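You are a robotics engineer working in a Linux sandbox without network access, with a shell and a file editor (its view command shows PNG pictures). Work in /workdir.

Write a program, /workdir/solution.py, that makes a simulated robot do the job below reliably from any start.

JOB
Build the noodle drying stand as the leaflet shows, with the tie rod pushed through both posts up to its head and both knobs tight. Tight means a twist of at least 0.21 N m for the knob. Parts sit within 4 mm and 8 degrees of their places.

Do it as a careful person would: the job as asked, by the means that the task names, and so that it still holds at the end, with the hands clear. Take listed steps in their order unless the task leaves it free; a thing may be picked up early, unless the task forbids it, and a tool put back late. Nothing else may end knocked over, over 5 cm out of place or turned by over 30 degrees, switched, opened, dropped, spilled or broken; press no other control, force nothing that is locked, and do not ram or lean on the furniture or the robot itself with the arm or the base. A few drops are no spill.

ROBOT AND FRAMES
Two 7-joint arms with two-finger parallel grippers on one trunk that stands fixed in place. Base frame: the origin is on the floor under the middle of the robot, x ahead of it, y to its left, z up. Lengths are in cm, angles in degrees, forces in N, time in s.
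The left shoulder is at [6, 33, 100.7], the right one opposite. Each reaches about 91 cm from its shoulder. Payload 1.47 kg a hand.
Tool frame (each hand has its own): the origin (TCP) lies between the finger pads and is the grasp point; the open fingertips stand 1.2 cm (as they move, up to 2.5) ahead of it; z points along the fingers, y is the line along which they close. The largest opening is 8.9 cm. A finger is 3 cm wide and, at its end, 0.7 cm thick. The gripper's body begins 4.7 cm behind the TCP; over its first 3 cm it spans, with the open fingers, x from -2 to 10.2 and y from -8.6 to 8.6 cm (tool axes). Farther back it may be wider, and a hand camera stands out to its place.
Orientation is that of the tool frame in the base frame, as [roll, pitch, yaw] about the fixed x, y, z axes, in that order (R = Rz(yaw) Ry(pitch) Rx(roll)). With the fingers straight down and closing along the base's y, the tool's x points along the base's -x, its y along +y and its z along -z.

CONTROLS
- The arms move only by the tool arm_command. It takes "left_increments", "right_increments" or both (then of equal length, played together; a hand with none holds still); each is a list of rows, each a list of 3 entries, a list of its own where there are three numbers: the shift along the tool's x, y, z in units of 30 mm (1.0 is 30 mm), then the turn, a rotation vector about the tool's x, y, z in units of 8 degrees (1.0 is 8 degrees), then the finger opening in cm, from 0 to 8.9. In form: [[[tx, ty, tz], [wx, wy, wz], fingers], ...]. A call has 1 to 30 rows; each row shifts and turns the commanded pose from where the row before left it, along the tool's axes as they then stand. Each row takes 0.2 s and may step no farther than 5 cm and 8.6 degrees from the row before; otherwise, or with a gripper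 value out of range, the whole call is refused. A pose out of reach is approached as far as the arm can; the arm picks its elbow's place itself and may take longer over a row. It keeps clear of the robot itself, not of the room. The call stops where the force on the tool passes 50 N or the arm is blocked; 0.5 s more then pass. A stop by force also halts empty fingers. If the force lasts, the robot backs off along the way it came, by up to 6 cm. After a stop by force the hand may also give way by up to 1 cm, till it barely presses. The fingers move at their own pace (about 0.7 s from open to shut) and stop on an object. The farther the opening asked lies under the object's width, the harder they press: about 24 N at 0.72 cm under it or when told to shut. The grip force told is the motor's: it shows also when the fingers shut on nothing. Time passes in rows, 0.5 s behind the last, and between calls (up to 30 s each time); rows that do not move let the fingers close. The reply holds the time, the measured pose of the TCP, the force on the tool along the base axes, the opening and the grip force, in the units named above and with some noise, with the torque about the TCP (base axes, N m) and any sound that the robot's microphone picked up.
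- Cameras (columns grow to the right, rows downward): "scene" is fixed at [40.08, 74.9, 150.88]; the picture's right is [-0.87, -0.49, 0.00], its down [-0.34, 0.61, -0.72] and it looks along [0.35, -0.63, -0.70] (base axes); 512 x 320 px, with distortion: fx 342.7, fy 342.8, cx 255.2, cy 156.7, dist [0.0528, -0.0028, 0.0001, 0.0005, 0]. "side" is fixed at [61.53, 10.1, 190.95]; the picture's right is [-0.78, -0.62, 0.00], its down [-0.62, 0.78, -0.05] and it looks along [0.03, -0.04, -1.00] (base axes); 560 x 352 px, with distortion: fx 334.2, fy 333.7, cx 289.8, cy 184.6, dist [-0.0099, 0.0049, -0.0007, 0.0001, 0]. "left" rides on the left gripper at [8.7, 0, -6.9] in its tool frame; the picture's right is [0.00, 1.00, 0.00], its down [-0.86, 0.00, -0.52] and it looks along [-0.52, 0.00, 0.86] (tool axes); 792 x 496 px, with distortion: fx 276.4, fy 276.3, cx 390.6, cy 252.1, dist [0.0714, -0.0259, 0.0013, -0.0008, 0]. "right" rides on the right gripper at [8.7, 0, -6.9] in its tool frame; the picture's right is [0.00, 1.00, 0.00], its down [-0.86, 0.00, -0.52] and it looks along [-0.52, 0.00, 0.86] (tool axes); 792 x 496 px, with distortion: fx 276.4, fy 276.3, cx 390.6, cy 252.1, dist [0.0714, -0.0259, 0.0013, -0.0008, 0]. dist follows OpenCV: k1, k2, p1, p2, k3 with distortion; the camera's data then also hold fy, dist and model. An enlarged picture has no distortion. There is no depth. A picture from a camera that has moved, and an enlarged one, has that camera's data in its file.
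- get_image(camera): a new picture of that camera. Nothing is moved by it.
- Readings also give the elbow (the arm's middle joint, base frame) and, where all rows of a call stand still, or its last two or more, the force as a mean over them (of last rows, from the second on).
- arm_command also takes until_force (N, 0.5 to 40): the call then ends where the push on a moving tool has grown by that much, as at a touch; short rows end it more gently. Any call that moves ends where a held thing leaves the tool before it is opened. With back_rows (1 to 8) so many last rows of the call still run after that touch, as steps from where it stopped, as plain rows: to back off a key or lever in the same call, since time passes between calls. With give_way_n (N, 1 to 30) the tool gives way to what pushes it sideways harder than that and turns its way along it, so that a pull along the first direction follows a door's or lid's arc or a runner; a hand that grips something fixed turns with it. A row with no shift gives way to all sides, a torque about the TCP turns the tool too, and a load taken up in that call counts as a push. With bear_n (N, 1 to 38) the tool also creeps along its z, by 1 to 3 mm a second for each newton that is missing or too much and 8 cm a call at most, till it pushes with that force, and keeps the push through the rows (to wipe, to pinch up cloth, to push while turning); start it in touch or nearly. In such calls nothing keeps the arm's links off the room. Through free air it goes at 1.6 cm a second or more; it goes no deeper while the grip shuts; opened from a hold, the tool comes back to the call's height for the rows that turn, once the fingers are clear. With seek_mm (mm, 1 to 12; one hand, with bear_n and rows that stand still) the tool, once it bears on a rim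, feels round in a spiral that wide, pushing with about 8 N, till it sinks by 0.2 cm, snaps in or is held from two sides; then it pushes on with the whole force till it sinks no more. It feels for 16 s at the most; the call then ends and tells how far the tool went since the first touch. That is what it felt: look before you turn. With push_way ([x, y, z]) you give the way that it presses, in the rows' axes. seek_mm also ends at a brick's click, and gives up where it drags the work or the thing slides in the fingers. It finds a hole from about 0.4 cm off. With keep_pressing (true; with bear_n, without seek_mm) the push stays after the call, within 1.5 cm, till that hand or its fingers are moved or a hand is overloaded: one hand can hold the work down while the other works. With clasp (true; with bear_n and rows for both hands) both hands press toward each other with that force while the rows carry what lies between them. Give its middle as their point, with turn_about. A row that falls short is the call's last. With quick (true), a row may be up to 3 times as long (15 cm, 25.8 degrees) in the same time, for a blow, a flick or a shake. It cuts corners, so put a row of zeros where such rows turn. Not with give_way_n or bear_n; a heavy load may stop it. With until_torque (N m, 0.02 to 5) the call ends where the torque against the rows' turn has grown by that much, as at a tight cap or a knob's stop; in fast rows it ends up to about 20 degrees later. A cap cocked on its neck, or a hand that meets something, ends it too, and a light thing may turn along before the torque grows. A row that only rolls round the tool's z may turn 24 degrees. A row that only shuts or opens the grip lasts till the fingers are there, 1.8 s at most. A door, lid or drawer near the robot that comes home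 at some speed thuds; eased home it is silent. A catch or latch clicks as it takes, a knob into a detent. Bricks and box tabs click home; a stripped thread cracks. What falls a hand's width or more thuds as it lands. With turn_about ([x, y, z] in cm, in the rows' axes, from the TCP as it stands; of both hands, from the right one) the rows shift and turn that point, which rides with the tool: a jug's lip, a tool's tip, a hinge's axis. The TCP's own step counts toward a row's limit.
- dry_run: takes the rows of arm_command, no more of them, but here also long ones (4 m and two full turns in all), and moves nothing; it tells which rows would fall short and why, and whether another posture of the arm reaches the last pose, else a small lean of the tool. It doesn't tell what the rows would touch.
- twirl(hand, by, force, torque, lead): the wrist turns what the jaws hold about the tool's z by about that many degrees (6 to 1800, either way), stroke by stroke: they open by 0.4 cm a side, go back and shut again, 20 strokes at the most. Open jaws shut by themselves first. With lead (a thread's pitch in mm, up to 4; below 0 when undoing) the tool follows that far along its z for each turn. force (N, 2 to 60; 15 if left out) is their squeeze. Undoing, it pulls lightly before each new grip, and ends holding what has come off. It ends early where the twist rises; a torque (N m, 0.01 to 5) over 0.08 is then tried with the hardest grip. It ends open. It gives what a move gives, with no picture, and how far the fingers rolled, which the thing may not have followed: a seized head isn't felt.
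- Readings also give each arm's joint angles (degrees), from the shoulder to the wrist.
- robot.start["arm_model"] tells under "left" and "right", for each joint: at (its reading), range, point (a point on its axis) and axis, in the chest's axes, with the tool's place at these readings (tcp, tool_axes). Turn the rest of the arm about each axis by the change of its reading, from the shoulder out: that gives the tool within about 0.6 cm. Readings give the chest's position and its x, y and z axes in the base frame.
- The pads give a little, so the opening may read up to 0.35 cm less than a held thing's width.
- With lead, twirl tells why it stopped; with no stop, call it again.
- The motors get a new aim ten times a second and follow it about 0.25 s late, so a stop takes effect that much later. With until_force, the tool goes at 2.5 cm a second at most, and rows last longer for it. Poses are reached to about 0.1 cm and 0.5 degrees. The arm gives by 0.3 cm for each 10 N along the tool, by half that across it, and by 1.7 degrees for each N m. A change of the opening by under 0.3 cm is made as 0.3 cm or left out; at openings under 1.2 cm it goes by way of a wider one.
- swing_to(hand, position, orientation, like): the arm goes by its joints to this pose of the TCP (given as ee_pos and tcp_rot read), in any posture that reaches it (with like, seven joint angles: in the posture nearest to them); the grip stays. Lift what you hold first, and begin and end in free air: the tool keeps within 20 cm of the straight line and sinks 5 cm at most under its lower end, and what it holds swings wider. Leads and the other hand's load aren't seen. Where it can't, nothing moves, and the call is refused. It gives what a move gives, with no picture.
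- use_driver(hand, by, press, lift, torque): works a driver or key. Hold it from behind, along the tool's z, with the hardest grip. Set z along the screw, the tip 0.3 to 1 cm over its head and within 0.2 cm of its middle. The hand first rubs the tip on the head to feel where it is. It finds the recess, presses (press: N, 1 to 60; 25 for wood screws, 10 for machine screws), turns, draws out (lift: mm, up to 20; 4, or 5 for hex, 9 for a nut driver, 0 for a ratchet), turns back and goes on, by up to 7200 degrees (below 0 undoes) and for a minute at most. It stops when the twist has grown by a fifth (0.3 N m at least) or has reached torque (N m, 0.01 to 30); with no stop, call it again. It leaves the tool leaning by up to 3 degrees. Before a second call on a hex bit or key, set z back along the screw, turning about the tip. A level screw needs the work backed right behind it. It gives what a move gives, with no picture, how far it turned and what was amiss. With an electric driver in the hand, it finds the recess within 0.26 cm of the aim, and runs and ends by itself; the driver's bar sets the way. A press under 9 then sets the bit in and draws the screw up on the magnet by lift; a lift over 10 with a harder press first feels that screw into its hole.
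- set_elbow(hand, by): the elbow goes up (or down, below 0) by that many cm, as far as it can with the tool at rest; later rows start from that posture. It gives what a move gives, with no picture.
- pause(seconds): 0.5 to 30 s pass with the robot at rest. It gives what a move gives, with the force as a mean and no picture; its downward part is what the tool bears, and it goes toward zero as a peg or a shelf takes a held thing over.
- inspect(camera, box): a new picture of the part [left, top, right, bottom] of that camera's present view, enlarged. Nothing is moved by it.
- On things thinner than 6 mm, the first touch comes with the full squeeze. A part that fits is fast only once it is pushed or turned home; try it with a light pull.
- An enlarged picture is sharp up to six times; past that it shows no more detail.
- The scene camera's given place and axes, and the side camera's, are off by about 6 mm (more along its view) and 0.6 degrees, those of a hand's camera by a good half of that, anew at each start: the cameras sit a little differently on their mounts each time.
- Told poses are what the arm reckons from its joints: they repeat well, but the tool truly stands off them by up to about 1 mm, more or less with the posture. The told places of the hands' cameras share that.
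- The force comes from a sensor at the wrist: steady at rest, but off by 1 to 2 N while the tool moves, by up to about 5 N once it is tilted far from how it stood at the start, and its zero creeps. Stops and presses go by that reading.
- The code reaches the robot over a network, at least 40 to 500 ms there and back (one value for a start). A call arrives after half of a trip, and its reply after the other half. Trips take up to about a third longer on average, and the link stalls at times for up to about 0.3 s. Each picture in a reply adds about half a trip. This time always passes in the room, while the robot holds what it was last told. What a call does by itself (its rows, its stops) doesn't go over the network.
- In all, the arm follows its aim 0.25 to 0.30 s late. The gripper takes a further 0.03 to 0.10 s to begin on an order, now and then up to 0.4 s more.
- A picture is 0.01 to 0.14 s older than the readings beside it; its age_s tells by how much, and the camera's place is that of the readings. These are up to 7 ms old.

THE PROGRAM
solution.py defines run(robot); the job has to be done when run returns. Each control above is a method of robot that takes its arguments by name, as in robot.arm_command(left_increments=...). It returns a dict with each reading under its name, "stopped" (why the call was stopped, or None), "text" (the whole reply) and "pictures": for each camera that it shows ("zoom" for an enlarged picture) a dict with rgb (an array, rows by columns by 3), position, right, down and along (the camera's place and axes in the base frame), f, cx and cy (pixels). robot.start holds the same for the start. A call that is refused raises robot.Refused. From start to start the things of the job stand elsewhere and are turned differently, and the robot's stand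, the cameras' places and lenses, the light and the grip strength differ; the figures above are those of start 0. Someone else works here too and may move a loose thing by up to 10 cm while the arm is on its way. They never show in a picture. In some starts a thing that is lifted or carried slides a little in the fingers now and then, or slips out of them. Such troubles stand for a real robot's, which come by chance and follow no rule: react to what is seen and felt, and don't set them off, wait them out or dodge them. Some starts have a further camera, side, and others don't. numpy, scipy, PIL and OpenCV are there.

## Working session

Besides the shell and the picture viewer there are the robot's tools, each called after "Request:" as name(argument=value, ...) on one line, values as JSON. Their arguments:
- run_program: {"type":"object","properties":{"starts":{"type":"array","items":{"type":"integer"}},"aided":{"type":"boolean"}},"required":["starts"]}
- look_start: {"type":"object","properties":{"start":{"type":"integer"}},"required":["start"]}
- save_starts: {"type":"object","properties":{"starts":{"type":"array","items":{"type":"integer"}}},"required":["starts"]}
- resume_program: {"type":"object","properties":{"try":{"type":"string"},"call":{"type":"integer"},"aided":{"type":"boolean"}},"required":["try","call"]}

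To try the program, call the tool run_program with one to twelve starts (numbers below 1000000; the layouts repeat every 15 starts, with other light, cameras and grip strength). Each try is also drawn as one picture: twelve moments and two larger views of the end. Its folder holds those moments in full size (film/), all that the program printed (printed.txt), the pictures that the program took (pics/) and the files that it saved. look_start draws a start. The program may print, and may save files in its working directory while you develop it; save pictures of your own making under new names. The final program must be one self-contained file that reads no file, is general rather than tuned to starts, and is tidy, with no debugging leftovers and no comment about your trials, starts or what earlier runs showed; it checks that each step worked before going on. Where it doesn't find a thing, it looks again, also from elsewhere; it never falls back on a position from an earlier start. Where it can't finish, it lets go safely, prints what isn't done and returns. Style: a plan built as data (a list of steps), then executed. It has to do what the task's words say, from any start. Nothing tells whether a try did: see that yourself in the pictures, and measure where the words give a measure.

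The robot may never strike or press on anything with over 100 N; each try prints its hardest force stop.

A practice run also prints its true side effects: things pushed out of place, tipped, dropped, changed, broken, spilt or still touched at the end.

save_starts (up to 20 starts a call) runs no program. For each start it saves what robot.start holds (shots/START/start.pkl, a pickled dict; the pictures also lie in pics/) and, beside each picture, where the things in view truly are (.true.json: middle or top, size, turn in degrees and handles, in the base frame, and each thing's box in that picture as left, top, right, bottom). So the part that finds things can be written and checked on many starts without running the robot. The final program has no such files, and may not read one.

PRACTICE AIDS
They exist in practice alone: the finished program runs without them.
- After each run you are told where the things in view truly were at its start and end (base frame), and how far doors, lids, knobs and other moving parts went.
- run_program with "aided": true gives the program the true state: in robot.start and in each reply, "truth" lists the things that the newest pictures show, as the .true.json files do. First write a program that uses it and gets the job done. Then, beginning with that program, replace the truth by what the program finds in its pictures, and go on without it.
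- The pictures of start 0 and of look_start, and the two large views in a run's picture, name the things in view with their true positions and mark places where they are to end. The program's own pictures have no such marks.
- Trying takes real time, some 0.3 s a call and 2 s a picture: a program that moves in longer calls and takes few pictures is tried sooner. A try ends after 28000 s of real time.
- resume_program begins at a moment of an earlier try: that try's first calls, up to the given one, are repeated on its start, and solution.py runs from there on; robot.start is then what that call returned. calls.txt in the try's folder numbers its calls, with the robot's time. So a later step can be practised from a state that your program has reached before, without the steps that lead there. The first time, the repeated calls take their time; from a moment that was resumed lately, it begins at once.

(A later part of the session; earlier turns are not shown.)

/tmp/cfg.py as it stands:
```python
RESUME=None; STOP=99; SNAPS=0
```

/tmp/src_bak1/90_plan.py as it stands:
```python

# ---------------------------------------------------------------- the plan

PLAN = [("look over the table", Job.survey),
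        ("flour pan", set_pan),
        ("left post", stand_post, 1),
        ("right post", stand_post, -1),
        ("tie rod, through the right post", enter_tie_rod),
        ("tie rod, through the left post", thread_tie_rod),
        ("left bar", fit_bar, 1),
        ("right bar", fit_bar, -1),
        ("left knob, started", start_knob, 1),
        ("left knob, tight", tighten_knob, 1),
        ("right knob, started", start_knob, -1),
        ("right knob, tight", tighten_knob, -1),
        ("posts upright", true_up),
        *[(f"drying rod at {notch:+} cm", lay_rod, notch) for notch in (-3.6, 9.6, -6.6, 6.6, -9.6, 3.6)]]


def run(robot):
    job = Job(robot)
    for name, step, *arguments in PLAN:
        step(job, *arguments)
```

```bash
        """Takes a held part back along the way it came, to where it was taken."""
        taken = hand.trail[0]
        hand.go(hand.command, *[T for T in hand.trail[::-1] if np.linalg.norm(T[:3, 3] - taken[:3, 3]) > 2.5])
        hand.feel(taken, 5)

    def clear_away(self):
        """Sets down what is held, opens the fingers and takes both hands home."""
        for hand in sorted(self.rig.hands, key=lambda hand: bool(hand.load)):
            if hand.load:
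                with contextlib.suppress(Trouble):
                    self.put_back(hand)
                self.unload(hand)
            if hand.opening < hand.gap - 0.05:
                hand.grip(hand.gap + 0.8)
            with contextlib.suppress(Trouble):
                self.back_off(hand)
                self.withdraw(hand)
        self.withdraw()

    def take_another_look(self):
        """Measures the stand and the loose parts anew."""
        views = []
        for hand in self.rig.hands:
            views += self.look_over(hand)
            self.withdraw(hand)
        shifts = [[x, y, 0, 0, 0, 0] for x, y in itertools.product(np.arange(-9, 10, 1.5), repeat=2)]
        self.follow_stand(views[1::2], sorted(shifts, key=np.linalg.norm))
        for key, part in list(self.built.items()):
            if key not in self.done and part.name in SLACK:
                with contextlib.suppress(Trouble):
                    self.confirm(part, views)
                    self.done.add(key)
        self.take_stock(views)


def note(*things):
    pass
E
cat > src/60_steps.py <<'E'

# ---------------------------------------------------------------- pan, posts and bars

def ahead(direction):
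    """The heading of a line, taken the way that leads away from the robot."""
    return heading(direction if direction[0] > 0 else -direction)


def set_pan(job):
    """The pan is taken by one end wall and set between the cleats."""
    pan = job.choose("pan")
    hand = job.hand_at(pan.T[1, 3])
    yaw = ahead(pan.T[:3, 0])
    wall = pan.T[:3, 3] + rot(Z, yaw) @ [-1.5, hand.sign * (PAN_Y - PAN_WALL), 0]
    grasps = [pinch(wall, yaw, lean, 0.2, pan.T[2, 3] + 0.6) for lean in (40, 45, 50, 30)]
    transfer = job.plan([hand], pan, grasps, turns(Z, 180), facing(0, 40), 0.25, 0.6)
    job.post_watcher(transfer, [0, -hand.sign * 8, 2], -hand.sign * 150, 70)
    job.pick(transfer)

    def above(height):
        return job.board.T @ transfer.seat @ pose(height * Z)

    job.move(hand, above(3) @ inv(pan.T))
    job.lower(hand, above, 1.4, 4, droop=2)
    job.let_go(transfer, "pan")
    hand.go(shifted(hand.T, 4 * Z), step=2)
    job.confirm(pan, job.look(hand))
    job.withdraw()


def stand_post(job, end):
    """A post is taken near its middle, turned upright and put into its socket."""
    post = job.choose("post", lambda part: -part.T[1, 3])
    grasps = [pinch(point, heading(post.T[:3, 2]) + back, lean, 2.2, point[2] - POST_HALF + 0.3)
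              for back in (0, 180) for point in apply(post.T, np.outer((12.5, 15, 10), Z)) for lean in (0, 10, -15, 20)]
    seats = [pose([0, end * SOCKET_Y, -SOCKET_DEPTH]) @ turn for turn in turns(Z, 180)]
    transfer = job.plan([job.right, job.left], post, grasps, seats, facing(0, 90), 2 * POST_HALF, 0.55)
    hand = transfer.hand
    job.post_watcher(transfer, [0, end * SOCKET_Y, 3], -hand.sign * (100 if end != hand.sign else 130), 35)
    job.pick(transfer)

    def above(height):
        return job.board.T @ transfer.seat @ pose(height * Z)

    job.move(hand, above(SOCKET_DEPTH + 3) @ inv(post.T))
    job.lower(hand, above, SOCKET_DEPTH + 0.8, 8)
    job.let_go(transfer, ("post", end))
    hand.go(shifted(hand.T, -6 * hand.T[:3, 2]), step=2)
    job.confirm(post, job.look(hand))
    job.withdraw()


def fit_bar(job, end):
    """A notched bar is taken at its middle, lowered over the post's stud, and draws the post upright."""
    bar, post = job.choose("bar", lambda part: -part.T[1, 3]), job.built["post", end]
    grasps = [pinch(bar.T[:3, 3] - 0.4 * X, ahead(bar.T[:3, 0]), lean, 2.4, bar.T[2, 3] + 0.3) for lean in (45, 50, 35)]
    seats = [pose([0, end * SOCKET_Y, SHOULDER_Z - SOCKET_DEPTH]) @ turn for turn in turns(Z, 180)]
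    transfer = job.plan([job.right, job.left], bar, grasps, seats, facing(0, 45), 2 * BAR_HALF, 0.55)
    hand = transfer.hand
    job.post_watcher(transfer, transfer.seat[:3, 3], -hand.sign * 135, 0)
    job.pick(transfer)

    def above(height):
        return pose(apply(post.T, (SHOULDER_Z + height) * Z), (job.board.T @ transfer.seat)[:3, :3])

    job.move(hand, shifted(above(5), 4 * hand.sign * Y) @ inv(bar.T))
    job.measure_load(hand, job.look(hand, [end]))
    hand.go(above(5) @ inv(bar.T))
    job.lower(hand, above, 3.8, 5, [end])
    hand.go(shifted(hand.T, (job.board.T @ transfer.seat - hand.T @ bar.T)[:3, 3] * [1, 1, 0]))
    job.let_go(transfer, ("bar", end))
    hand.go(shifted(hand.T, 4 * Z), step=2)
    job.confirm(bar, job.look(hand, [end]))
    job.withdraw()


# ---------------------------------------------------------------- the tie rod

HOLE_HEIGHT = HOLE_Z - SOCKET_DEPTH


def hole_in(post, face):
    """The middle of the cross hole on the post's left (1) or right (-1) face."""
    return apply(post.T, [0, face * np.sign(post.T[1, 1]) * POST_HALF, HOLE_Z])


def tie_rod_at(job, like, depth, dip=0.0):
    """The tie rod's pose, rolled like the given one, with its tip that deep behind the right post's outer face
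    and dipping by that angle."""
    start = hole_in(job.built["post", -1], -1)
    way = unit(hole_in(job.built["post", 1], -1) - start)
    level = pose(start + (depth - TIE_LONG) * way, turn_onto(like[:3, 2], way) @ like[:3, :3])
    return about(start + POST_HALF * way, rot(np.cross(Z, way), dip)) @ level


def depth_of(job, T):
    return (inv(tie_rod_at(job, T, 0)) @ T)[2, 3]


def hold_board(job):
    """The left hand's fingertips press the board down at its far left corner, so that it cannot slide."""
    hand, corner = job.left, apply(job.board.T, [4.8, 13.5, 0])
    T = pinch(corner, -75, 50, 0, corner[2])
    hand.grip(0)
    job.travel(hand, shifted(T, 2 * Z))
    if not hand.feel(shifted(T, -0.5 * Z), 3):
        raise Trouble("the fingers missed the board")
    hand.play(hand.still(3), bear_n=20, keep_pressing=True, push_way=(-hand.T[2, :3]).tolist())


def push_tie_rod(job, depth, dip):
    """Slides the held tie rod in. The right post leans with the drag and may bind; drawing back frees it."""
    hand = job.right
    like, tool = hand.T @ hand.load.T, inv(hand.load.T)
    for force in (9, 9, 12, 12, 15, 18):
        if not hand.feel(tie_rod_at(job, like, depth, dip) @ tool, force, 0.3):
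            return
        reached = depth_of(job, hand.T @ hand.load.T)
        note("bound at", reached)
        hand.go(tie_rod_at(job, like, reached - 0.8, dip) @ tool, step=0.5)
    raise Trouble("the tie rod does not slide in")


def enter_tie_rod(job):
    """The tie rod is pushed through the right post until it balances there."""
    tie = job.choose("tie rod")
    point = apply(tie.T, 7.5 * Z)
    grasps = [pinch(point, heading(tie.T[:3, 2]), lean, 1.2, max(point[2] - 0.75, job.table + 0.2))
              for lean in (50, 45, 35)]
    seats = [pose([0, -SOCKET_Y - POST_HALF - 20, HOLE_HEIGHT], rot(X, -90)) @ turn for turn in turns(Z, 10)]
    transfer = job.plan([job.right], tie, grasps, seats, rot(Y, -15) @ facing(90, 50), 2 * TIE_RADIUS, 0.6)
    hand = transfer.hand
    job.post_watcher(transfer, [0, -SOCKET_Y - 3, HOLE_HEIGHT], 170, 20)
    job.pick(transfer)

    def entered(depth):
        return tie_rod_at(job, job.board.T @ transfer.seat, depth)

    job.move(hand, entered(-3) @ inv(tie.T))
    job.aim(hand, lambda: entered(-0.8), [-1])
    hold_board(job)
    for depth, dip in ((1.5, 0), (4, 1.5), (15, 1.5), (19.2, 0.5)):
        push_tie_rod(job, depth, dip)
    hand.go(entered(18.7) @ inv(tie.T), within=0.15)
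    job.let_go(transfer, "tie rod")
    hand.go(shifted(hand.T, 4 * Z - 2 * Y), step=2)


def thread_tie_rod(job):
    """The tie rod is taken anew between the posts, led through the left post and pushed up to its head."""
    hand, tie, span = job.right, job.built["tie rod"], 2 * SOCKET_Y
    if job.left.miss(home(job.left)) < 1:
        hold_board(job)
    way, point = tie.T[:3, 2], apply(tie.T, (TIE_LONG - max(7.8, depth_of(job, tie.T) - 18)) * Z)
    T = about(point, rot(way, -58)) @ pinch(point, heading(way), 12, 1.2, point[2] - 1.2)
    transfer = Transfer(hand, tie, inv(tie.T) @ T, None, 2 * TIE_RADIUS, 0.8)
    hand.opening = transfer.opening
    back = unit(-T[:3, 2] + way * (way @ T[:3, 2]))
    job.travel(hand, shifted(T, 6 * back))
    pivot = job.on_board(0, -SOCKET_Y, HOLE_HEIGHT)[:3, 3]
    droops = [pose(-0.06 * droop * way) @ about(pivot, rot(X, droop)) for droop in (-7, -4, -2, 2, 4, 7)]
    job.measure(tie, job.look(hand), lambda T: doubt([0.1, 0.1, 0.2], 3, pose(apply(inv(T), pivot))), droops)
    note("tie", untwist(inv(tie_rod_at(job, tie.T, 0)) @ tie.T))
    job.close_on(transfer, back)
    like = hand.T @ tie.T

    def entered(depth, dip=0):
        return tie_rod_at(job, like, depth, dip)

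    if depth_of(job, like) < span - 1.5:
        hand.go(entered(depth_of(job, like), 1) @ inv(tie.T), step=0.5, turn=2)
        push_tie_rod(job, span - 1.5, 1)
    if depth_of(job, like) < span + 0.5:
        job.aim(hand, lambda: entered(span - 0.9), [1])
    push_tie_rod(job, TIE_LONG - 0.5, 0)
    hand.feel(entered(TIE_LONG + 2.5) @ inv(tie.T), 10, 0.15)
    note("tie", untwist(inv(entered(TIE_LONG)) @ hand.T @ tie.T))
    hand.go(shifted(hand.T, -0.5 * way), within=0.15)
    job.let_go(transfer, "tie rod")
    hand.go(shifted(hand.T, 6 * back), step=2)
    job.left.go(shifted(job.left.T, 3 * Z))
    job.withdraw(job.left)
    job.watch(hand, hole_in(job.built["post", -1], -1), -150, 35)
    if head_gap(job, job.look(hand, [-1])) > 0.2:
        raise Trouble("the tie rod is not in up to its head")
    job.withdraw()


def head_gap(job, views):
    """Measures how far the tie rod's head stands off the right post."""
    tie = job.built.pop("tie rod")
    head = Part("tie rod's head", HEAD, tie_rod_at(job, tie.T, TIE_LONG))
    try:
        outward = [pose(-gap * head.T[:3, 2]) for gap in np.arange(0.5, 4, 0.5)]
        job.measure(head, views, lambda T: doubt([0.1, 0.1, 0.5], 0.5), outward)
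        tie.T = tie_rod_at(job, tie.T, depth_of(job, head.T))
    finally:
        job.built["tie rod"] = tie
    note("head gap", TIE_LONG - depth_of(job, tie.T))
    return TIE_LONG - depth_of(job, tie.T)
E
python3 - <<'E'
import sys; sys.path.insert(0,'/workdir/dev')
from ed import sub
f='src/65_knobs.py'
sub(f,'\n\nSTROKE, PITCH','\n\n# ---------------------------------------------------------------- the knobs\n\nSTROKE, PITCH')
sub(f,'''    job.count_as_built(hand, ("knob", end))
''','''    knob.key = "knob", end
    job.unload(hand)
''')
sub(f,'''def grip_knob(hand):''','''def knob_height(job, end, views):
    """Measures how far the knob stands over its bar."""
    knob, top = job.built["knob", end], job.built["bar", end].T @ pose(BAR_HIGH * Z)
    knob.T = shifted(top, 0.3 * Z)
    job.measure(knob, views, lambda T: doubt([0.06, 0.06, 0.4], 0.1), [pose(rise * Z) for rise in (-0.3, 0.3, 1.0)])
    note("knob on bar", untwist(inv(top) @ knob.T))
    return (knob.T - top)[2, 3]


def grip_knob(hand):''')
sub(f,'''    job.look(hand, [end])
    hand.go(knob_grasp(knob.T, stroke_yaw(job, end)), step=1)
''','''    knob_height(job, end, job.look(hand, [end]))
    hand.go(knob_grasp(knob.T, stroke_yaw(job, end)), step=1)
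''')
sub(f,'''    job.look(hand, [end])
    if (inv(bar.T) @ knob.T)[2, 3] > BAR_HIGH + 0.25:
''','''    if knob_height(job, end, job.look(hand, [end])) > 0.25:
''')
sub(f,'hand, knob, bar = job.hand_at(end), job.built["knob", end], job.built["bar", end]','hand, knob = job.hand_at(end), job.built["knob", end]')
sub(f,'def lay_rod(job','# ---------------------------------------------------------------- the drying rods\n\ndef lay_rod(job')
sub(f,'-hand.sign * 120, 35, 28)','-hand.sign * 145, 35, 32)')
sub(f,'''    note("rod seated", job.off_seat(transfer))
''','')
sub(f,'''    job.measure(rod, job.look(hand, ENDS), lambda T: doubt([0.2, 0.2, 0.5], 1))
    note("rod lies", job.off_seat(transfer))
''','''    job.confirm(rod, job.look(hand))
''')
E
cat > src/90_plan.py <<'E'


# ---------------------------------------------------------------- the plan

ATTEMPTS = 5

# Each step: what it is for, the key under which it counts as done, and the function with its arguments.
PLAN = [("look over the table", "survey", Job.survey),
        ("flour pan", "pan", set_pan),
        ("left post", ("post", 1), stand_post, 1),
        ("right post", ("post", -1), stand_post, -1),
        ("tie rod through the right post", "tie rod", enter_tie_rod),
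        ("tie rod up to its head", "tied", thread_tie_rod),
        ("left bar", ("bar", 1), fit_bar, 1),
        ("right bar", ("bar", -1), fit_bar, -1),
        ("left knob on its stud", ("knob", 1), start_knob, 1),
        ("left knob tight", ("tight", 1), tighten_knob, 1),
        ("right knob on its stud", ("knob", -1), start_knob, -1),
        ("right knob tight", ("tight", -1), tighten_knob, -1),
        ("posts upright", "upright", true_up),
        # In this order the rods keep the stand in balance, and the fingers have room beside each.
        *[(f"drying rod at {notch:+} cm", ("rod", notch), lay_rod, notch)
          for notch in (-3.6, 9.6, -6.6, 6.6, -9.6, 3.6)],
        ("hands clear", "clear", Job.withdraw)]


def run(robot):
    carry_out(Job(robot))


def carry_out(job):
    failures, troubled = collections.Counter(), False
    while pending := [step for step in PLAN if step[1] not in job.done]:
        name, key, action, *arguments = pending[0]
        try:
            if troubled:
                job.clear_away()
                if "survey" in job.done:
                    job.take_another_look()
                troubled = False
                continue
            note("step", job, name)
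            action(job, *arguments)
            job.done.add(key)
        except Trouble as trouble:
            print(f"{name}: {trouble}")
            note("trouble", trouble)
            failures[key] += 1
            troubled = True
            if failures[key] == ATTEMPTS:
                with contextlib.suppress(Trouble):
                    job.clear_away()
                print("Not done:", ", ".join(step[0] for step in pending))
                return
    print("The stand is built.")
E
sed -i 's/^import contextlib/import collections\nimport contextlib/' src/10_geom.py
python3 - <<'E'
s=open('/workdir/dev/hooks.py').read()
s=s.replace('''def note(*things):
''','''class Stop(Exception): pass
NSTEP=[0]
def note(*things):
    if things[0]=='step':
        save_state(things[1]); log('=====',things[2],'from call',NCALL[0]); print('step',things[2],'from call',NCALL[0]); NSTEP[0]+=1
        if NSTEP[0]>STOP: raise Stop()
        return
    if things[0]=='trouble':
        log('!!!!! TROUBLE at call',NCALL[0],things[1],[f'{f.name}:{f.lineno}' for f in traceback.extract_tb(things[1].__traceback__)]); return
''')
s=s.replace("mid={'post'","mid={\"tie rod's head\":[0,0,13.6],'post'")
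s=s[:s.index('def save_state')]+'''def save_state(job):
    parts=job.scene; idx={id(p):k for k,p in enumerate(parts)}
    st=dict(table=job.table,parts=[(p.name,p.T,p.hand.side if p.hand else None,p.key,p.seat) for p in parts],built={k:idx[id(p)] for k,p in job.built.items()},loose=[idx[id(p)] for p in job.loose],done=job.done,
            hands={h.side:(h.mount.T,h.mount.margin,h.opening,h.mount.cast) for h in job.rig.hands},ncall=NCALL[0],arm_model=job.rig.robot.start['arm_model'],chest=job.rig.robot.start['chest position'])
    pickle.dump(st,open(f'state_{NCALL[0]:03d}.pkl','wb'))
def load_state(robot,path):
    st=pickle.load(open(path,'rb')); robot.start.setdefault('arm_model',st['arm_model']); robot.start.setdefault('chest position',st['chest'])
    job=Job(robot); H={h.side:h for h in job.rig.hands}; parts=[]
    for n,T,h,key,seat in st['parts']:
        p=Part(n,KINDS[n].shape,T); parts.append(p); p.key=key; p.seat=seat
        if h: p.hand=H[h]; H[h].load=p; p.gap=H[h].gap
    job.table=st['table']; job.board=parts[0]; job.built={k:parts[i] for k,i in st['built'].items()}; job.loose=[parts[i] for i in st['loose']]; job.done=st['done']
    for s,(T,m,o,c) in st['hands'].items(): H[s].mount.cast=c; H[s].mount.T=T; H[s].mount.margin=m; H[s].opening=o
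    NCALL[0]=st['ncall']
    return job
'''
s=s.replace("{part.name.replace(\" \",\"\")}","{part.name.replace(\" \",\"\").replace(chr(39),\"\")}")
open('/workdir/dev/hooks.py','w').write(s)
open('/workdir/dev/devrun.py','w').write('''def run(robot):
    job=Job(robot) if not RESUME else load_state(robot,RESUME); t=time.process_time()
    try: carry_out(job)
    except Stop: pass
    except Exception:
        print(traceback.format_exc()[-900:]); log(traceback.format_exc())
    print('end at call',NCALL[0],'cpu %.0f'%(time.process_time()-t))
''')
s=open('/workdir/dev/hooks.py').read()
s=s.replace("print('step',things[2],'from call',NCALL[0]); ","")
open('/workdir/dev/hooks.py','w').write(s)
E
sed -i "s/p=Part(n,KINDS\[n\].shape,T); p.hand=_H/p=Part(n,KINDS[n].shape if n in KINDS else HEAD,T); p.hand=_H/" dev/off.py
./dbuild.sh - 99 0; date; df -h /workdir | tail -1; du -sh runs
```

```text
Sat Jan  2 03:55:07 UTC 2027
/dev/vda        252G  2.5G   79G   4% /
1.1G	runsTraceback (most recent call last):
  File "<stdin>", line 14, in <module>
ValueError: substring not found
```

Request:
run_program(starts=[1,2], aided=true)

```text
start 1: the program ran to its end; ended at 0 s after 0 calls; force stops 0; side effects: none; picture: runs/030_start1/film.png
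truly, at the start (base frame, cm): base board middle [70.9, -0.9, 75.7], turned -88.0 degrees; post middle [73.4, -21.2, 75.1], turned -88.0 degrees; notched bar middle [71.2, -32.0, 75.0], turned -93.0 degrees; post middle [71.0, -27.2, 75.1], turned -89.0 degrees; notched bar middle [65.4, -38.7, 75.0], turned -87.0 degrees; tie rod middle [70.2, -47.3, 75.8], turned -101.0 degrees; drying rod middle [69.6, 47.3, 75.8], turned -88.0 degrees; drying rod middle [69.8, 43.2, 75.8], turned -88.0 degrees; drying rod middle [69.9, 39.0, 75.8], turned -88.0 degrees; drying rod middle [70.1, 34.7, 75.8], turned -88.0 degrees; drying rod middle [70.2, 30.6, 75.8], turned -88.0 degrees; drying rod middle [70.4, 26.3, 75.8], turned -88.0 degrees; flour pan middle [86.7, 11.2, 75.1], turned -87.0 degrees; knob middle [58.2, 6.5, 75.1], turned -77.0 degrees; knob middle [58.9, -2.9, 75.1], turned -103.0 degrees; rod holder middle [70.0, 36.9, 74.9], turned -88.0 degrees
truly, at the end (base frame, cm): base board middle [70.9, -0.9, 75.7], turned -88.0 degrees; post middle [73.4, -21.2, 75.1], turned -88.0 degrees; notched bar middle [71.2, -32.0, 75.0], turned -93.0 degrees; post middle [71.0, -27.2, 75.1], turned -89.0 degrees; notched bar middle [65.4, -38.7, 75.0], turned -87.0 degrees; tie rod middle [70.2, -47.3, 75.8], turned -101.0 degrees; drying rod middle [69.6, 47.3, 75.8], turned -88.0 degrees; drying rod middle [69.8, 43.2, 75.8], turned -88.0 degrees; drying rod middle [69.9, 39.0, 75.8], turned -88.0 degrees; drying rod middle [70.1, 34.7, 75.8], turned -88.0 degrees; drying rod middle [70.2, 30.6, 75.8], turned -88.0 degrees; drying rod middle [70.4, 26.3, 75.8], turned -88.0 degrees; flour pan middle [86.7, 11.2, 75.1], turned -87.0 degrees; knob middle [58.2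, 6.5, 75.1], turned -77.0 degrees; knob middle [58.9, -2.9, 75.1], turned -103.0 degrees; rod holder middle [70.0, 36.9, 74.9], turned -88.0 degrees
step 0 look over the table from call 0
Traceback (most recent call last):
  File "solution.py", line 1678, in run
    try: step(job,*arguments)
         ~~~~^^^^^^^^^^^^^^^^
TypeError: 'str' object is not callable

start 2: the program ran to its end; ended at 0 s after 0 calls; force stops 0; side effects: none; picture: runs/030_start2/film.png
truly, at the start (base frame, cm): base board middle [70.9, -1.1, 75.7], turned -87.0 degrees; post middle [70.3, -21.5, 75.1], turned -86.0 degrees; notched bar middle [77.2, -31.6, 75.0], turned -91.0 degrees; post middle [69.7, -26.8, 75.1], turned -89.0 degrees; notched bar middle [77.1, -37.4, 75.0], turned -91.0 degrees; tie rod middle [74.5, -45.1, 75.8], turned -103.0 degrees; drying rod middle [73.5, 41.2, 75.8], turned -89.0 degrees; drying rod middle [73.6, 37.1, 75.8], turned -89.0 degrees; drying rod middle [73.7, 32.9, 75.8], turned -89.0 degrees; drying rod middle [73.8, 28.6, 75.8], turned -89.0 degrees; drying rod middle [73.9, 24.5, 75.8], turned -89.0 degrees; drying rod middle [74.0, 20.2, 75.8], turned -89.0 degrees; flour pan middle [86.8, 5.6, 75.1], turned -95.0 degrees; knob middle [57.7, 2.9, 75.1], turned -92.0 degrees; knob middle [58.6, -6.1, 75.1], turned -119.0 degrees
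truly, at the end (base frame, cm): base board middle [70.9, -1.1, 75.7], turned -87.0 degrees; post middle [70.3, -21.5, 75.1], turned -86.0 degrees; notched bar middle [77.2, -31.6, 75.0], turned -91.0 degrees; post middle [69.7, -26.8, 75.1], turned -89.0 degrees; notched bar middle [77.1, -37.4, 75.0], turned -91.0 degrees; tie rod middle [74.5, -45.1, 75.8], turned -103.0 degrees; drying rod middle [73.5, 41.2, 75.8], turned -89.0 degrees; drying rod middle [73.6, 37.1, 75.8], turned -89.0 degrees; drying rod middle [73.7, 32.9, 75.8], turned -89.0 degrees; drying rod middle [73.8, 28.6, 75.8], turned -89.0 degrees; drying rod middle [73.9, 24.5, 75.8], turned -89.0 degrees; drying rod middle [74.0, 20.2, 75.8], turned -89.0 degrees; flour pan middle [86.8, 5.6, 75.1], turned -95.0 degrees; knob middle [57.7, 2.9, 75.1], turned -92.0 degrees; knob middle [58.6, -6.1, 75.1], turned -119.0 degrees
step 0 look over the table from call 0
Traceback (most recent call last):
  File "solution.py", line 1678, in run
    try: step(job,*arguments)
         ~~~~^^^^^^^^^^^^^^^^
TypeError: 'str' object is not callable
```

```bash
cd /workdir && cat dev/hooks.py && echo ------- && cat dev/devrun.py && echo ------ && cat dbuild.sh build.sh dev/lg.sh && wc -l src/*
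```

```text
# ================================================================ development hooks
import pickle, os, time, traceback
from PIL import Image
np.set_printoptions(precision=2, suppress=True, linewidth=200)
NCALL=[0]; NOW=[0]; TRUTH=[None]; VERBOSE=[1]
LOG=open('log.txt','w',buffering=1)
def log(*a): print(*a,file=LOG)
_call=Rig.call
def _c(self,name,**a):
    r=_call(self,name,**a); NCALL[0]+=1
    if 't' in r: NOW[0]=r['t']
    if r.get('truth'): TRUTH[0]=r['truth']
    if name not in ('get_image','inspect','dry_run'):
        side=a.get('hand') or ('left' if 'left_increments' in a else 'right' if 'right_increments' in a else None)
        extra=[l for l in r['text'].split('\n') if not l.startswith(('t:','left_','right_','chest')) and 'joints allow' not in l]
        for h in self.hands:
            if side in (None,h.side) and (VERBOSE[0] or extra):
                log(f'  #{NCALL[0]} {NOW[0]:.0f}s {name[:5]} {h.side[0]}',h.T[:3,3],'f',h.force,'tq',h.torque,'gap',h.gap,'q',h.joints.round().astype(int),len(a.get(h.side+'_increments',[])) or '',{k:v for k,v in a.items() if 'incre' not in k and k not in('hand','position','orientation','like')} or '',[e[:400] for e in extra] or '')
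    return r
Rig.call=_c
_vi=View.__init__
def _v(self,picture,mount,tools,gaps):
    _vi(self,picture,mount,tools,gaps); self.pic=dict(picture); self.gaps=gaps
    self.side=min(tools,key=lambda s:np.linalg.norm(apply(tools[s],EYE)-self.told[:3,3])) if tools else None
View.__init__=_v
def draw(view,parts,scene,scale=2,reach=2):
    im=cv2.resize(view.rgb.astype(np.uint8),None,fx=scale,fy=scale,interpolation=cv2.INTER_CUBIC)
    for p in parts:
        e=Edges(view,p,scene,reach)
        if not len(e.P): continue
        uv=view.project(apply(p.pose_in(view),e.P)); h=e.hits()
        for (u,v),ok in zip(uv,h):
            cv2.circle(im,(int(((u+.5)*scale-.5)*16),int(((v+.5)*scale-.5)*16)),14,(0,255,0) if ok else (255,0,255),-1,cv2.LINE_AA,4)
    return im
def snap(name,view,parts,scene):
    Image.fromarray(draw(view,parts,scene)).save(f'dbg_{NCALL[0]:03d}_{name}.jpg',quality=88)
-------

def note(*things):
    txt=[]; part=views=scene=None
    for t in things:
        if isinstance(t,Part): part=t; txt.append(t.name)
        elif isinstance(t,list) and t and isinstance(t[0],View): views=t
        elif isinstance(t,list) and t and isinstance(t[0],Part): scene=t
        elif isinstance(t,float): txt.append('%.2f'%t)
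        else: txt.append(str(t))
    if part is not None and TRUTH[0] and views:
        T=part.pose_in(views[-1]); mid={'post':[0,0,11.2],'tie rod':[0,0,13.6],'bar':[0,0,1],'knob':[0,0,1.1],'pan':[0,0,1.1],'board':[0,0,-1.1]}.get(part.name,[0,0,0])
        c=apply(T,mid); tt=min(TRUTH[0],key=lambda t:np.linalg.norm(np.array(t['centre'])-c))
        txt.append(f"| est-true {c-tt['centre']} {tt['name']} yaw {tt['yaw']} tilt {tt['tilt']}")
    log('*',*txt)
    if views and part is not None:
        pickle.dump(dict(views=[dict(pic=v.pic,side=v.side,mount=vars(v.mount),tools=v.tools,gaps=v.gaps,T=v.T) for v in views],scene=[(p.name,p.T,p.hand.side if p.hand else None) for p in scene],part=scene.index(part) if part in scene else None,truth=TRUTH[0]),open(f'dbg_{NCALL[0]:03d}_{part.name.replace(" ","")}.pkl','wb'))
    if views and part is not None and SNAPS:
        Image.fromarray(np.vstack([draw(v,[part]+scene[:1],scene) for v in views[-2:]])).save(f'dbg_{NCALL[0]:03d}_{part.name.replace(" ","")}.jpg',quality=85)
def save_state(job,i):
    parts=job.scene; idx={id(p):k for k,p in enumerate(parts)}
    st=dict(table=job.table,parts=[(p.name,p.T,p.hand.side if p.hand else None) for p in parts],built={k:idx[id(p)] for k,p in job.built.items()},loose=[idx[id(p)] for p in job.loose],
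            hands={h.side:(h.mount.T,h.mount.margin,h.opening,h.mount.cast) for h in job.rig.hands},ncall=NCALL[0],next=i+1,arm_model=job.rig.robot.start['arm_model'],chest=job.rig.robot.start['chest position'])
    pickle.dump(st,open(f'state_{i+1:02d}.pkl','wb'))
def load_state(robot,path):
    st=pickle.load(open(path,'rb')); robot.start.setdefault('arm_model',st['arm_model']); robot.start.setdefault('chest position',st['chest'])
    job=Job(robot); H={h.side:h for h in job.rig.hands}; parts=[]
    for n,T,h in st['parts']:
        p=Part(n,KINDS[n].shape,T); parts.append(p)
        if h: p.hand=H[h]; H[h].load=p; p.gap=H[h].gap
    job.table=st['table']; job.board=parts[0]; job.built={k:parts[i] for k,i in st['built'].items()}; job.loose=[parts[i] for i in st['loose']]
    for s,(T,m,o,c) in st['hands'].items(): H[s].mount.cast=c; H[s].mount.T=T; H[s].mount.margin=m; H[s].opening=o
    NCALL[0]=st['ncall']
    return job,st['next']
def run(robot):
    job,first=(Job(robot),0) if not RESUME else load_state(robot,RESUME)
    for i,(name,step,*arguments) in enumerate(PLAN):
        if i<first or i>=STOP: continue
        log('=====',i,name,'from call',NCALL[0]); print('step',i,name,'from call',NCALL[0])
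        try: step(job,*arguments)
        except Exception:
            print(traceback.format_exc()[-700:]); log(traceback.format_exc()); return
        save_state(job,i)
    print('end at call',NCALL[0])
------
#!/bin/bash
# usage: dbuild.sh [state file to resume or -] [stop step] [snaps 0/1] [extra file]
cd /workdir; R=None; [ -n "$1" ] && [ "$1" != "-" ] && R="'/workdir/$1'"
echo "RESUME=$R; STOP=${2:-99}; SNAPS=${3:-1}" > /tmp/cfg.py
./build.sh /tmp/cfg.py dev/hooks.py dev/devrun.py $4
#!/bin/bash
# usage: build.sh [extra dev files]  -> solution.py
cd /workdir; cat src/*.py "$@" > solution.py; python3 -m py_compile solution.py
#!/bin/bash
# compact log of a run
sed -e 's/ q \[[^]]*\]//' -e "s/'push_way[^]]*\]//" -e 's/  */ /g' /workdir/runs/$1*/log.txt | cut -c1-${2:-220}
   97 src/10_geom.py
  181 src/20_models.py
  158 src/30_vision.py
  104 src/35_search.py
  168 src/40_motion.py
  226 src/50_job.py
  236 src/55_handling.py
  200 src/60_steps.py
  176 src/65_knobs.py
   55 src/90_plan.py
 1601 total
```

```bash
cd /workdir && cat src/90_plan.py src/55_handling.py
```

```text
# ---------------------------------------------------------------- the plan

ATTEMPTS = 5

# Each step: what it is for, the key under which it counts as done, and the function with its arguments.
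PLAN = [("look over the table", "survey", Job.survey),
        ("flour pan", "pan", set_pan),
        ("left post", ("post", 1), stand_post, 1),
        ("right post", ("post", -1), stand_post, -1),
        ("tie rod through the right post", "tie rod", enter_tie_rod),
        ("tie rod up to its head", "tied", thread_tie_rod),
        ("left bar", ("bar", 1), fit_bar, 1),
        ("right bar", ("bar", -1), fit_bar, -1),
        ("left knob on its stud", ("knob", 1), start_knob, 1),
        ("left knob tight", ("tight", 1), tighten_knob, 1),
        ("right knob on its stud", ("knob", -1), start_knob, -1),
        ("right knob tight", ("tight", -1), tighten_knob, -1),
        ("posts upright", "upright", true_up),
        # In this order the rods keep the stand in balance, and the fingers have room beside each.
        *[(f"drying rod at {notch:+} cm", ("rod", notch), lay_rod, notch)
          for notch in (-3.6, 9.6, -6.6, 6.6, -9.6, 3.6)],
        ("hands clear", "clear", Job.withdraw)]


def run(robot):
    carry_out(Job(robot))


def carry_out(job):
    failures, troubled = collections.Counter(), False
    while pending := [step for step in PLAN if step[1] not in job.done]:
        name, key, action, *arguments = pending[0]
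        try:
            if troubled:
                job.clear_away()
                if "survey" in job.done:
                    job.take_another_look()
                troubled = False
                continue
            note("step", job, name)
            action(job, *arguments)
            job.done.add(key)
        except Trouble as trouble:
            print(f"{name}: {trouble}")
            note("trouble", trouble)
            failures[key] += 1
            troubled = True
            if failures[key] == ATTEMPTS:
                with contextlib.suppress(Trouble):
                    job.clear_away()
                print("Not done:", ", ".join(step[0] for step in pending))
                return
    print("The stand is built.")

# ---------------------------------------------------------------- handling parts

# How far a part that was just let go may be from its seat, along the board's axes.
SLACK = {"pan": (0.35, 0.35, 0.3), "post": (0.3, 0.3, 0.4), "bar": (1.4, 1.4, 0.3), "rod": (0.3, 0.25, 0.3)}


def pinch(point, yaw, lean, gap, floor):
    """The tool's pose with the lowest corner of its fingertips over the point, at the height floor."""
    R = facing(yaw, lean)
    corner = R @ [-np.clip(lean / 10, -1.5, 1.5), 0, fingertip(gap)]
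    drop = fingertip(gap) * np.cos(np.radians(lean)) + 1.5 * abs(np.sin(np.radians(lean)))
    return pose([point[0] - corner[0], point[1] - corner[1], floor + drop], R)


def turns(axis, step):
    return [pose(R=rot(axis, angle)) for angle in range(0, 360, step)]


def slides(part):
    """Shifts of a part along its length, which its long edges do not show."""
    along = part.T[:3, np.ptp(part.shape.bounds, axis=0).argmax()]
    return [pose(distance * along) for distance in (-1.4, -0.7, 0.7, 1.4)]


class Transfer:
    """How a part is to be handled: by which hand, with the tool at which pose in the part's frame,
    and to which pose on the board."""

    def __init__(self, hand, part, grasp, seat, width, play):
        self.hand, self.part, self.grasp, self.seat = hand, part, grasp, seat
        self.width, self.opening = width, width + 2 * play


class Job(Workplace):
    """Picks parts up, brings them to their places, lets them go and checks them."""

    def __init__(self, robot):
        super().__init__(robot)
        self.done = set()

    # -- taking

    def choose(self, name, key=lambda part: 0):
        parts = [part for part in self.loose if part.name == name]
        if not parts:
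            raise Trouble(f"no loose {name} is in sight")
        return min(parts, key=key)

    def plan(self, hands, part, grasps, seats, prefer, width, play):
        """The first grasp that is clear both where the part lies and at one of its seats.

        grasps are tool poses; seats are poses of the part on the board that are all alike;
        prefer is the tool's best orientation there. The fingers open by play on each side.
        """
        for hand, T in itertools.product(hands, grasps):
            alone = dict(gap=width + 2 * play, ignore=[part], other_at=[home(self.other(hand))])
            if self.free_way(hand, [shifted(T, 4 * Z), T], 0.1, **alone):
                grasp = inv(part.T) @ T
                for seat in sorted(seats, key=lambda seat: apart(self.board.T @ seat @ grasp, prefer)):
                    there = self.board.T @ seat @ grasp
                    if hand.arm.reaches(shifted(there, 4 * Z)) and self.free(hand, there, 0.1, **alone):
                        return Transfer(hand, part, grasp, seat, width, play)
        raise Trouble(f"no grasp of the {part.name} is clear")

    def post_watcher(self, transfer, point, azimuth, elevation, nearest=22):
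        """Sets the free hand where it sees that point on the board and is not in the other's way."""
        there = self.board.T @ transfer.seat @ transfer.grasp
        busy = [transfer.part.T @ transfer.grasp, there, shifted(there, 7 * Z)]
        self.watch(self.other(transfer.hand), apply(self.board.T, point), azimuth, elevation, busy, nearest)

    def pick(self, transfer):
        """Takes up a loose part, which is measured on the way in: from beside it and from above."""
        hand, part = transfer.hand, transfer.part
        hand.opening = transfer.opening
        goal = part.T @ transfer.grasp
        outward = hand.sign * goal[:3, 1] * np.sign(goal[1, 1])
        lookouts = [shifted(goal, up * Z - back * X + aside * outward)
                    for up in (8, 5) for back in (0, 3, 6, 9) for aside in (8, -8)]
        self.travel(hand, next((T for T in lookouts if self.free(hand, T, 1.0)), shifted(goal, 4 * Z)))
        views = [self.rig.look(hand)]
        self.measure(part, views, KINDS[part.name].doubt, slides(part), good=1)
        self.move(hand, shifted(part.T @ transfer.grasp, 4 * Z))
        self.measure(part, views + [self.rig.look(hand)], KINDS[part.name].doubt)
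        self.close_on(transfer, Z)
        hand.go(shifted(hand.T, 4 * Z), step=2)

    def close_on(self, transfer, way_out):
        """Brings the open fingers round the part, against that direction, and shuts them."""
        hand, part, goal = transfer.hand, transfer.part, transfer.part.T @ transfer.grasp
        hand.go(shifted(goal, 2.5 * way_out))
        if hand.feel(goal, 5, 0.5) and (hand.T - goal)[:3, 3] @ way_out > 0.25:
            raise Trouble(f"the fingers met something on their way to the {part.name}")
        hand.grip(0)
        if abs(hand.gap - transfer.width) > 0.4 or hand.gap < 0.1:
            raise Trouble(f"the fingers did not close on the {part.name}")
        self.forget(part)
        part.T, part.hand, part.gap = inv(hand.T) @ part.T, hand, hand.gap
        hand.load, hand.trail = part, [hand.command]

    def forget(self, part):
        self.loose = [other for other in self.loose if other is not part]
        self.built = {key: other for key, other in self.built.items() if other is not part}

    # -- measuring

    def look(self, hand, ends=()):
        """Pictures from the working hand and the other; the board and its posts at these ends are measured."""
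        views = [self.rig.look(h) for h in (hand, self.other(hand))]
        self.follow_stand(views)
        for end in ends:
            self.measure_upright(end, views)
        return views

    def measure_upright(self, end, views):
        """Measures how a post leans in its socket; by its bar, once it has one."""
        post, bar = self.built["post", end], self.built.get(("bar", end))
        upright = self.on_board(0, end * SOCKET_Y, -SOCKET_DEPTH)
        foot = upright[:3, 3]
        leans = [about(foot, rot(axis, lean)) for axis in (X, Y) for lean in (-2.6, -1.3, 1.3, 2.6)]
        if bar:
            before, spins = bar.T, [about(foot, rot(Z, spin)) for spin in (-3, 3)]
            self.measure(bar, views, lambda T: doubt(0.3, [1, 1, 3]), leans + spins, good=0.73)
            post.T = about(foot, turn_onto(Z, bar.T[:3, 3] - foot)) @ upright
            if ("knob", end) in self.built:
                self.built["knob", end].T = shifted(self.built["knob", end].T, (bar.T - before)[:3, 3])
            note("bar on board", untwist(inv(self.board.T) @ bar.T))
        else:
            post.T = upright
            self.measure(post, views, lambda T: doubt([0.04, 0.04, 0.03], [1.5, 1.5, 0.5]), leans)
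            note("post on board", untwist(inv(self.board.T) @ post.T))

    def measure_load(self, hand, views, droop=0.7):
        """Measures how the held part sits in the fingers; it may have slid or turned between the pads."""
        pads = pose(1.5 * Z)
        slips = [pads @ twist([x, 0, z, 0, turn, 0]) @ inv(pads) for size in (1, -1, 2, -2)
                 for x, z, turn in size * np.diag([0.6, 0.6, 4])]
        self.measure(hand.load, views, lambda T: doubt([0.5, 0.1, 0.5], [droop, 3, droop], inv(T) @ pads), slips)

    # -- placing

    def aim(self, hand, target, ends=(), **options):
        """Brings the held part to the pose target(), by what the cameras show of it and of the stand."""
        for _ in range(3):
            hand.go(target() @ inv(hand.load.T))
            self.measure_load(hand, self.look(hand, ends), **options)
            error = untwist(inv(target()) @ hand.T @ hand.load.T)
            note("aim error", error)
            if np.linalg.norm(error[:3]) < 0.4 and np.linalg.norm(error[3:]) < 2:
                break
        if hand.miss(target() @ inv(hand.load.T)) > 0.15:
            hand.go(target() @ inv(hand.load.T))

    def lower(self, hand, above, hover, force, ends=(), **options):
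        """Feels the held part down into its place; if it lands on a rim, it is lifted and aimed anew.

        above(height) is the part's pose that far over its place.
        """
        for nudge in 0.12 * np.array([0 * X, 0 * X, X, -X, Y, -Y]):
            self.aim(hand, lambda: shifted(above(hover), nudge), ends, **options)
            hand.feel(shifted(above(-0.5), nudge) @ inv(hand.load.T), force)
            height = (hand.T @ hand.load.T - above(0))[2, 3]
            note("lowered to", height, untwist(inv(above(0)) @ hand.T @ hand.load.T))
            if height < 0.3:
                return
        raise Trouble(f"the {hand.load.name} does not go into its place")

    def unload(self, hand):
        """From now on the held part counts as built, if it has a place in the stand, or else as loose."""
        part = hand.load
        part.T, part.hand, hand.load = hand.T @ part.T, None, None
        if part.key:
            self.built[part.key] = part
        else:
            self.loose.append(part)

    def let_go(self, transfer, key):
        transfer.part.key, transfer.part.seat = key, transfer.seat
        self.unload(transfer.hand)
        transfer.hand.grip(transfer.opening)

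    def confirm(self, part, views):
        """Checks a part that was let go; if it is not in its place, it counts as loose again."""
        try:
            self.measure(part, views, lambda T: doubt(0.3, 2), slides(part), good=1 if part.name == "rod" else 0.73)
            error = untwist(inv(self.board.T) @ part.T @ inv(pose(R=part.seat[:3, :3])))
            error[:3] -= part.seat[:3, 3]
            note(part.name, "lies", error)
            if (np.abs(error[:3]) > SLACK[part.name]).any() or np.linalg.norm(error[3:]) > 6:
                raise Trouble(f"the {part.name} is off its place by {error[:3].round(2)} cm")
        except Trouble:
            self.forget(part)
            self.loose.append(part)
            part.key = None
            raise

    # -- when something goes wrong

    def put_back(self, hand):
        """Takes a held part back along the way it came, to where it was taken."""
        taken = hand.trail[0]
        hand.go(hand.command, *[T for T in hand.trail[::-1] if np.linalg.norm(T[:3, 3] - taken[:3, 3]) > 2.5])
        hand.feel(taken, 5)

    def clear_away(self):
        """Sets down what is held, opens the fingers and takes both hands home."""
        for hand in sorted(self.rig.hands, key=lambda hand: bool(hand.load)):
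            if hand.load:
                with contextlib.suppress(Trouble):
                    self.put_back(hand)
                self.unload(hand)
            if hand.opening < hand.gap - 0.05:
                hand.grip(hand.gap + 0.8)
            with contextlib.suppress(Trouble):
                self.back_off(hand)
                self.withdraw(hand)
        self.withdraw()

    def take_another_look(self):
        """Measures the stand and the loose parts anew."""
        views = []
        for hand in self.rig.hands:
            views += self.look_over(hand)
            self.withdraw(hand)
        shifts = [[x, y, 0, 0, 0, 0] for x, y in itertools.product(np.arange(-9, 10, 1.5), repeat=2)]
        self.follow_stand(views[1::2], sorted(shifts, key=np.linalg.norm))
        for key, part in list(self.built.items()):
            if key not in self.done and part.name in SLACK:
                with contextlib.suppress(Trouble):
                    self.confirm(part, views)
                    self.done.add(key)
        self.take_stock(views)


def note(*things):
    pass
```

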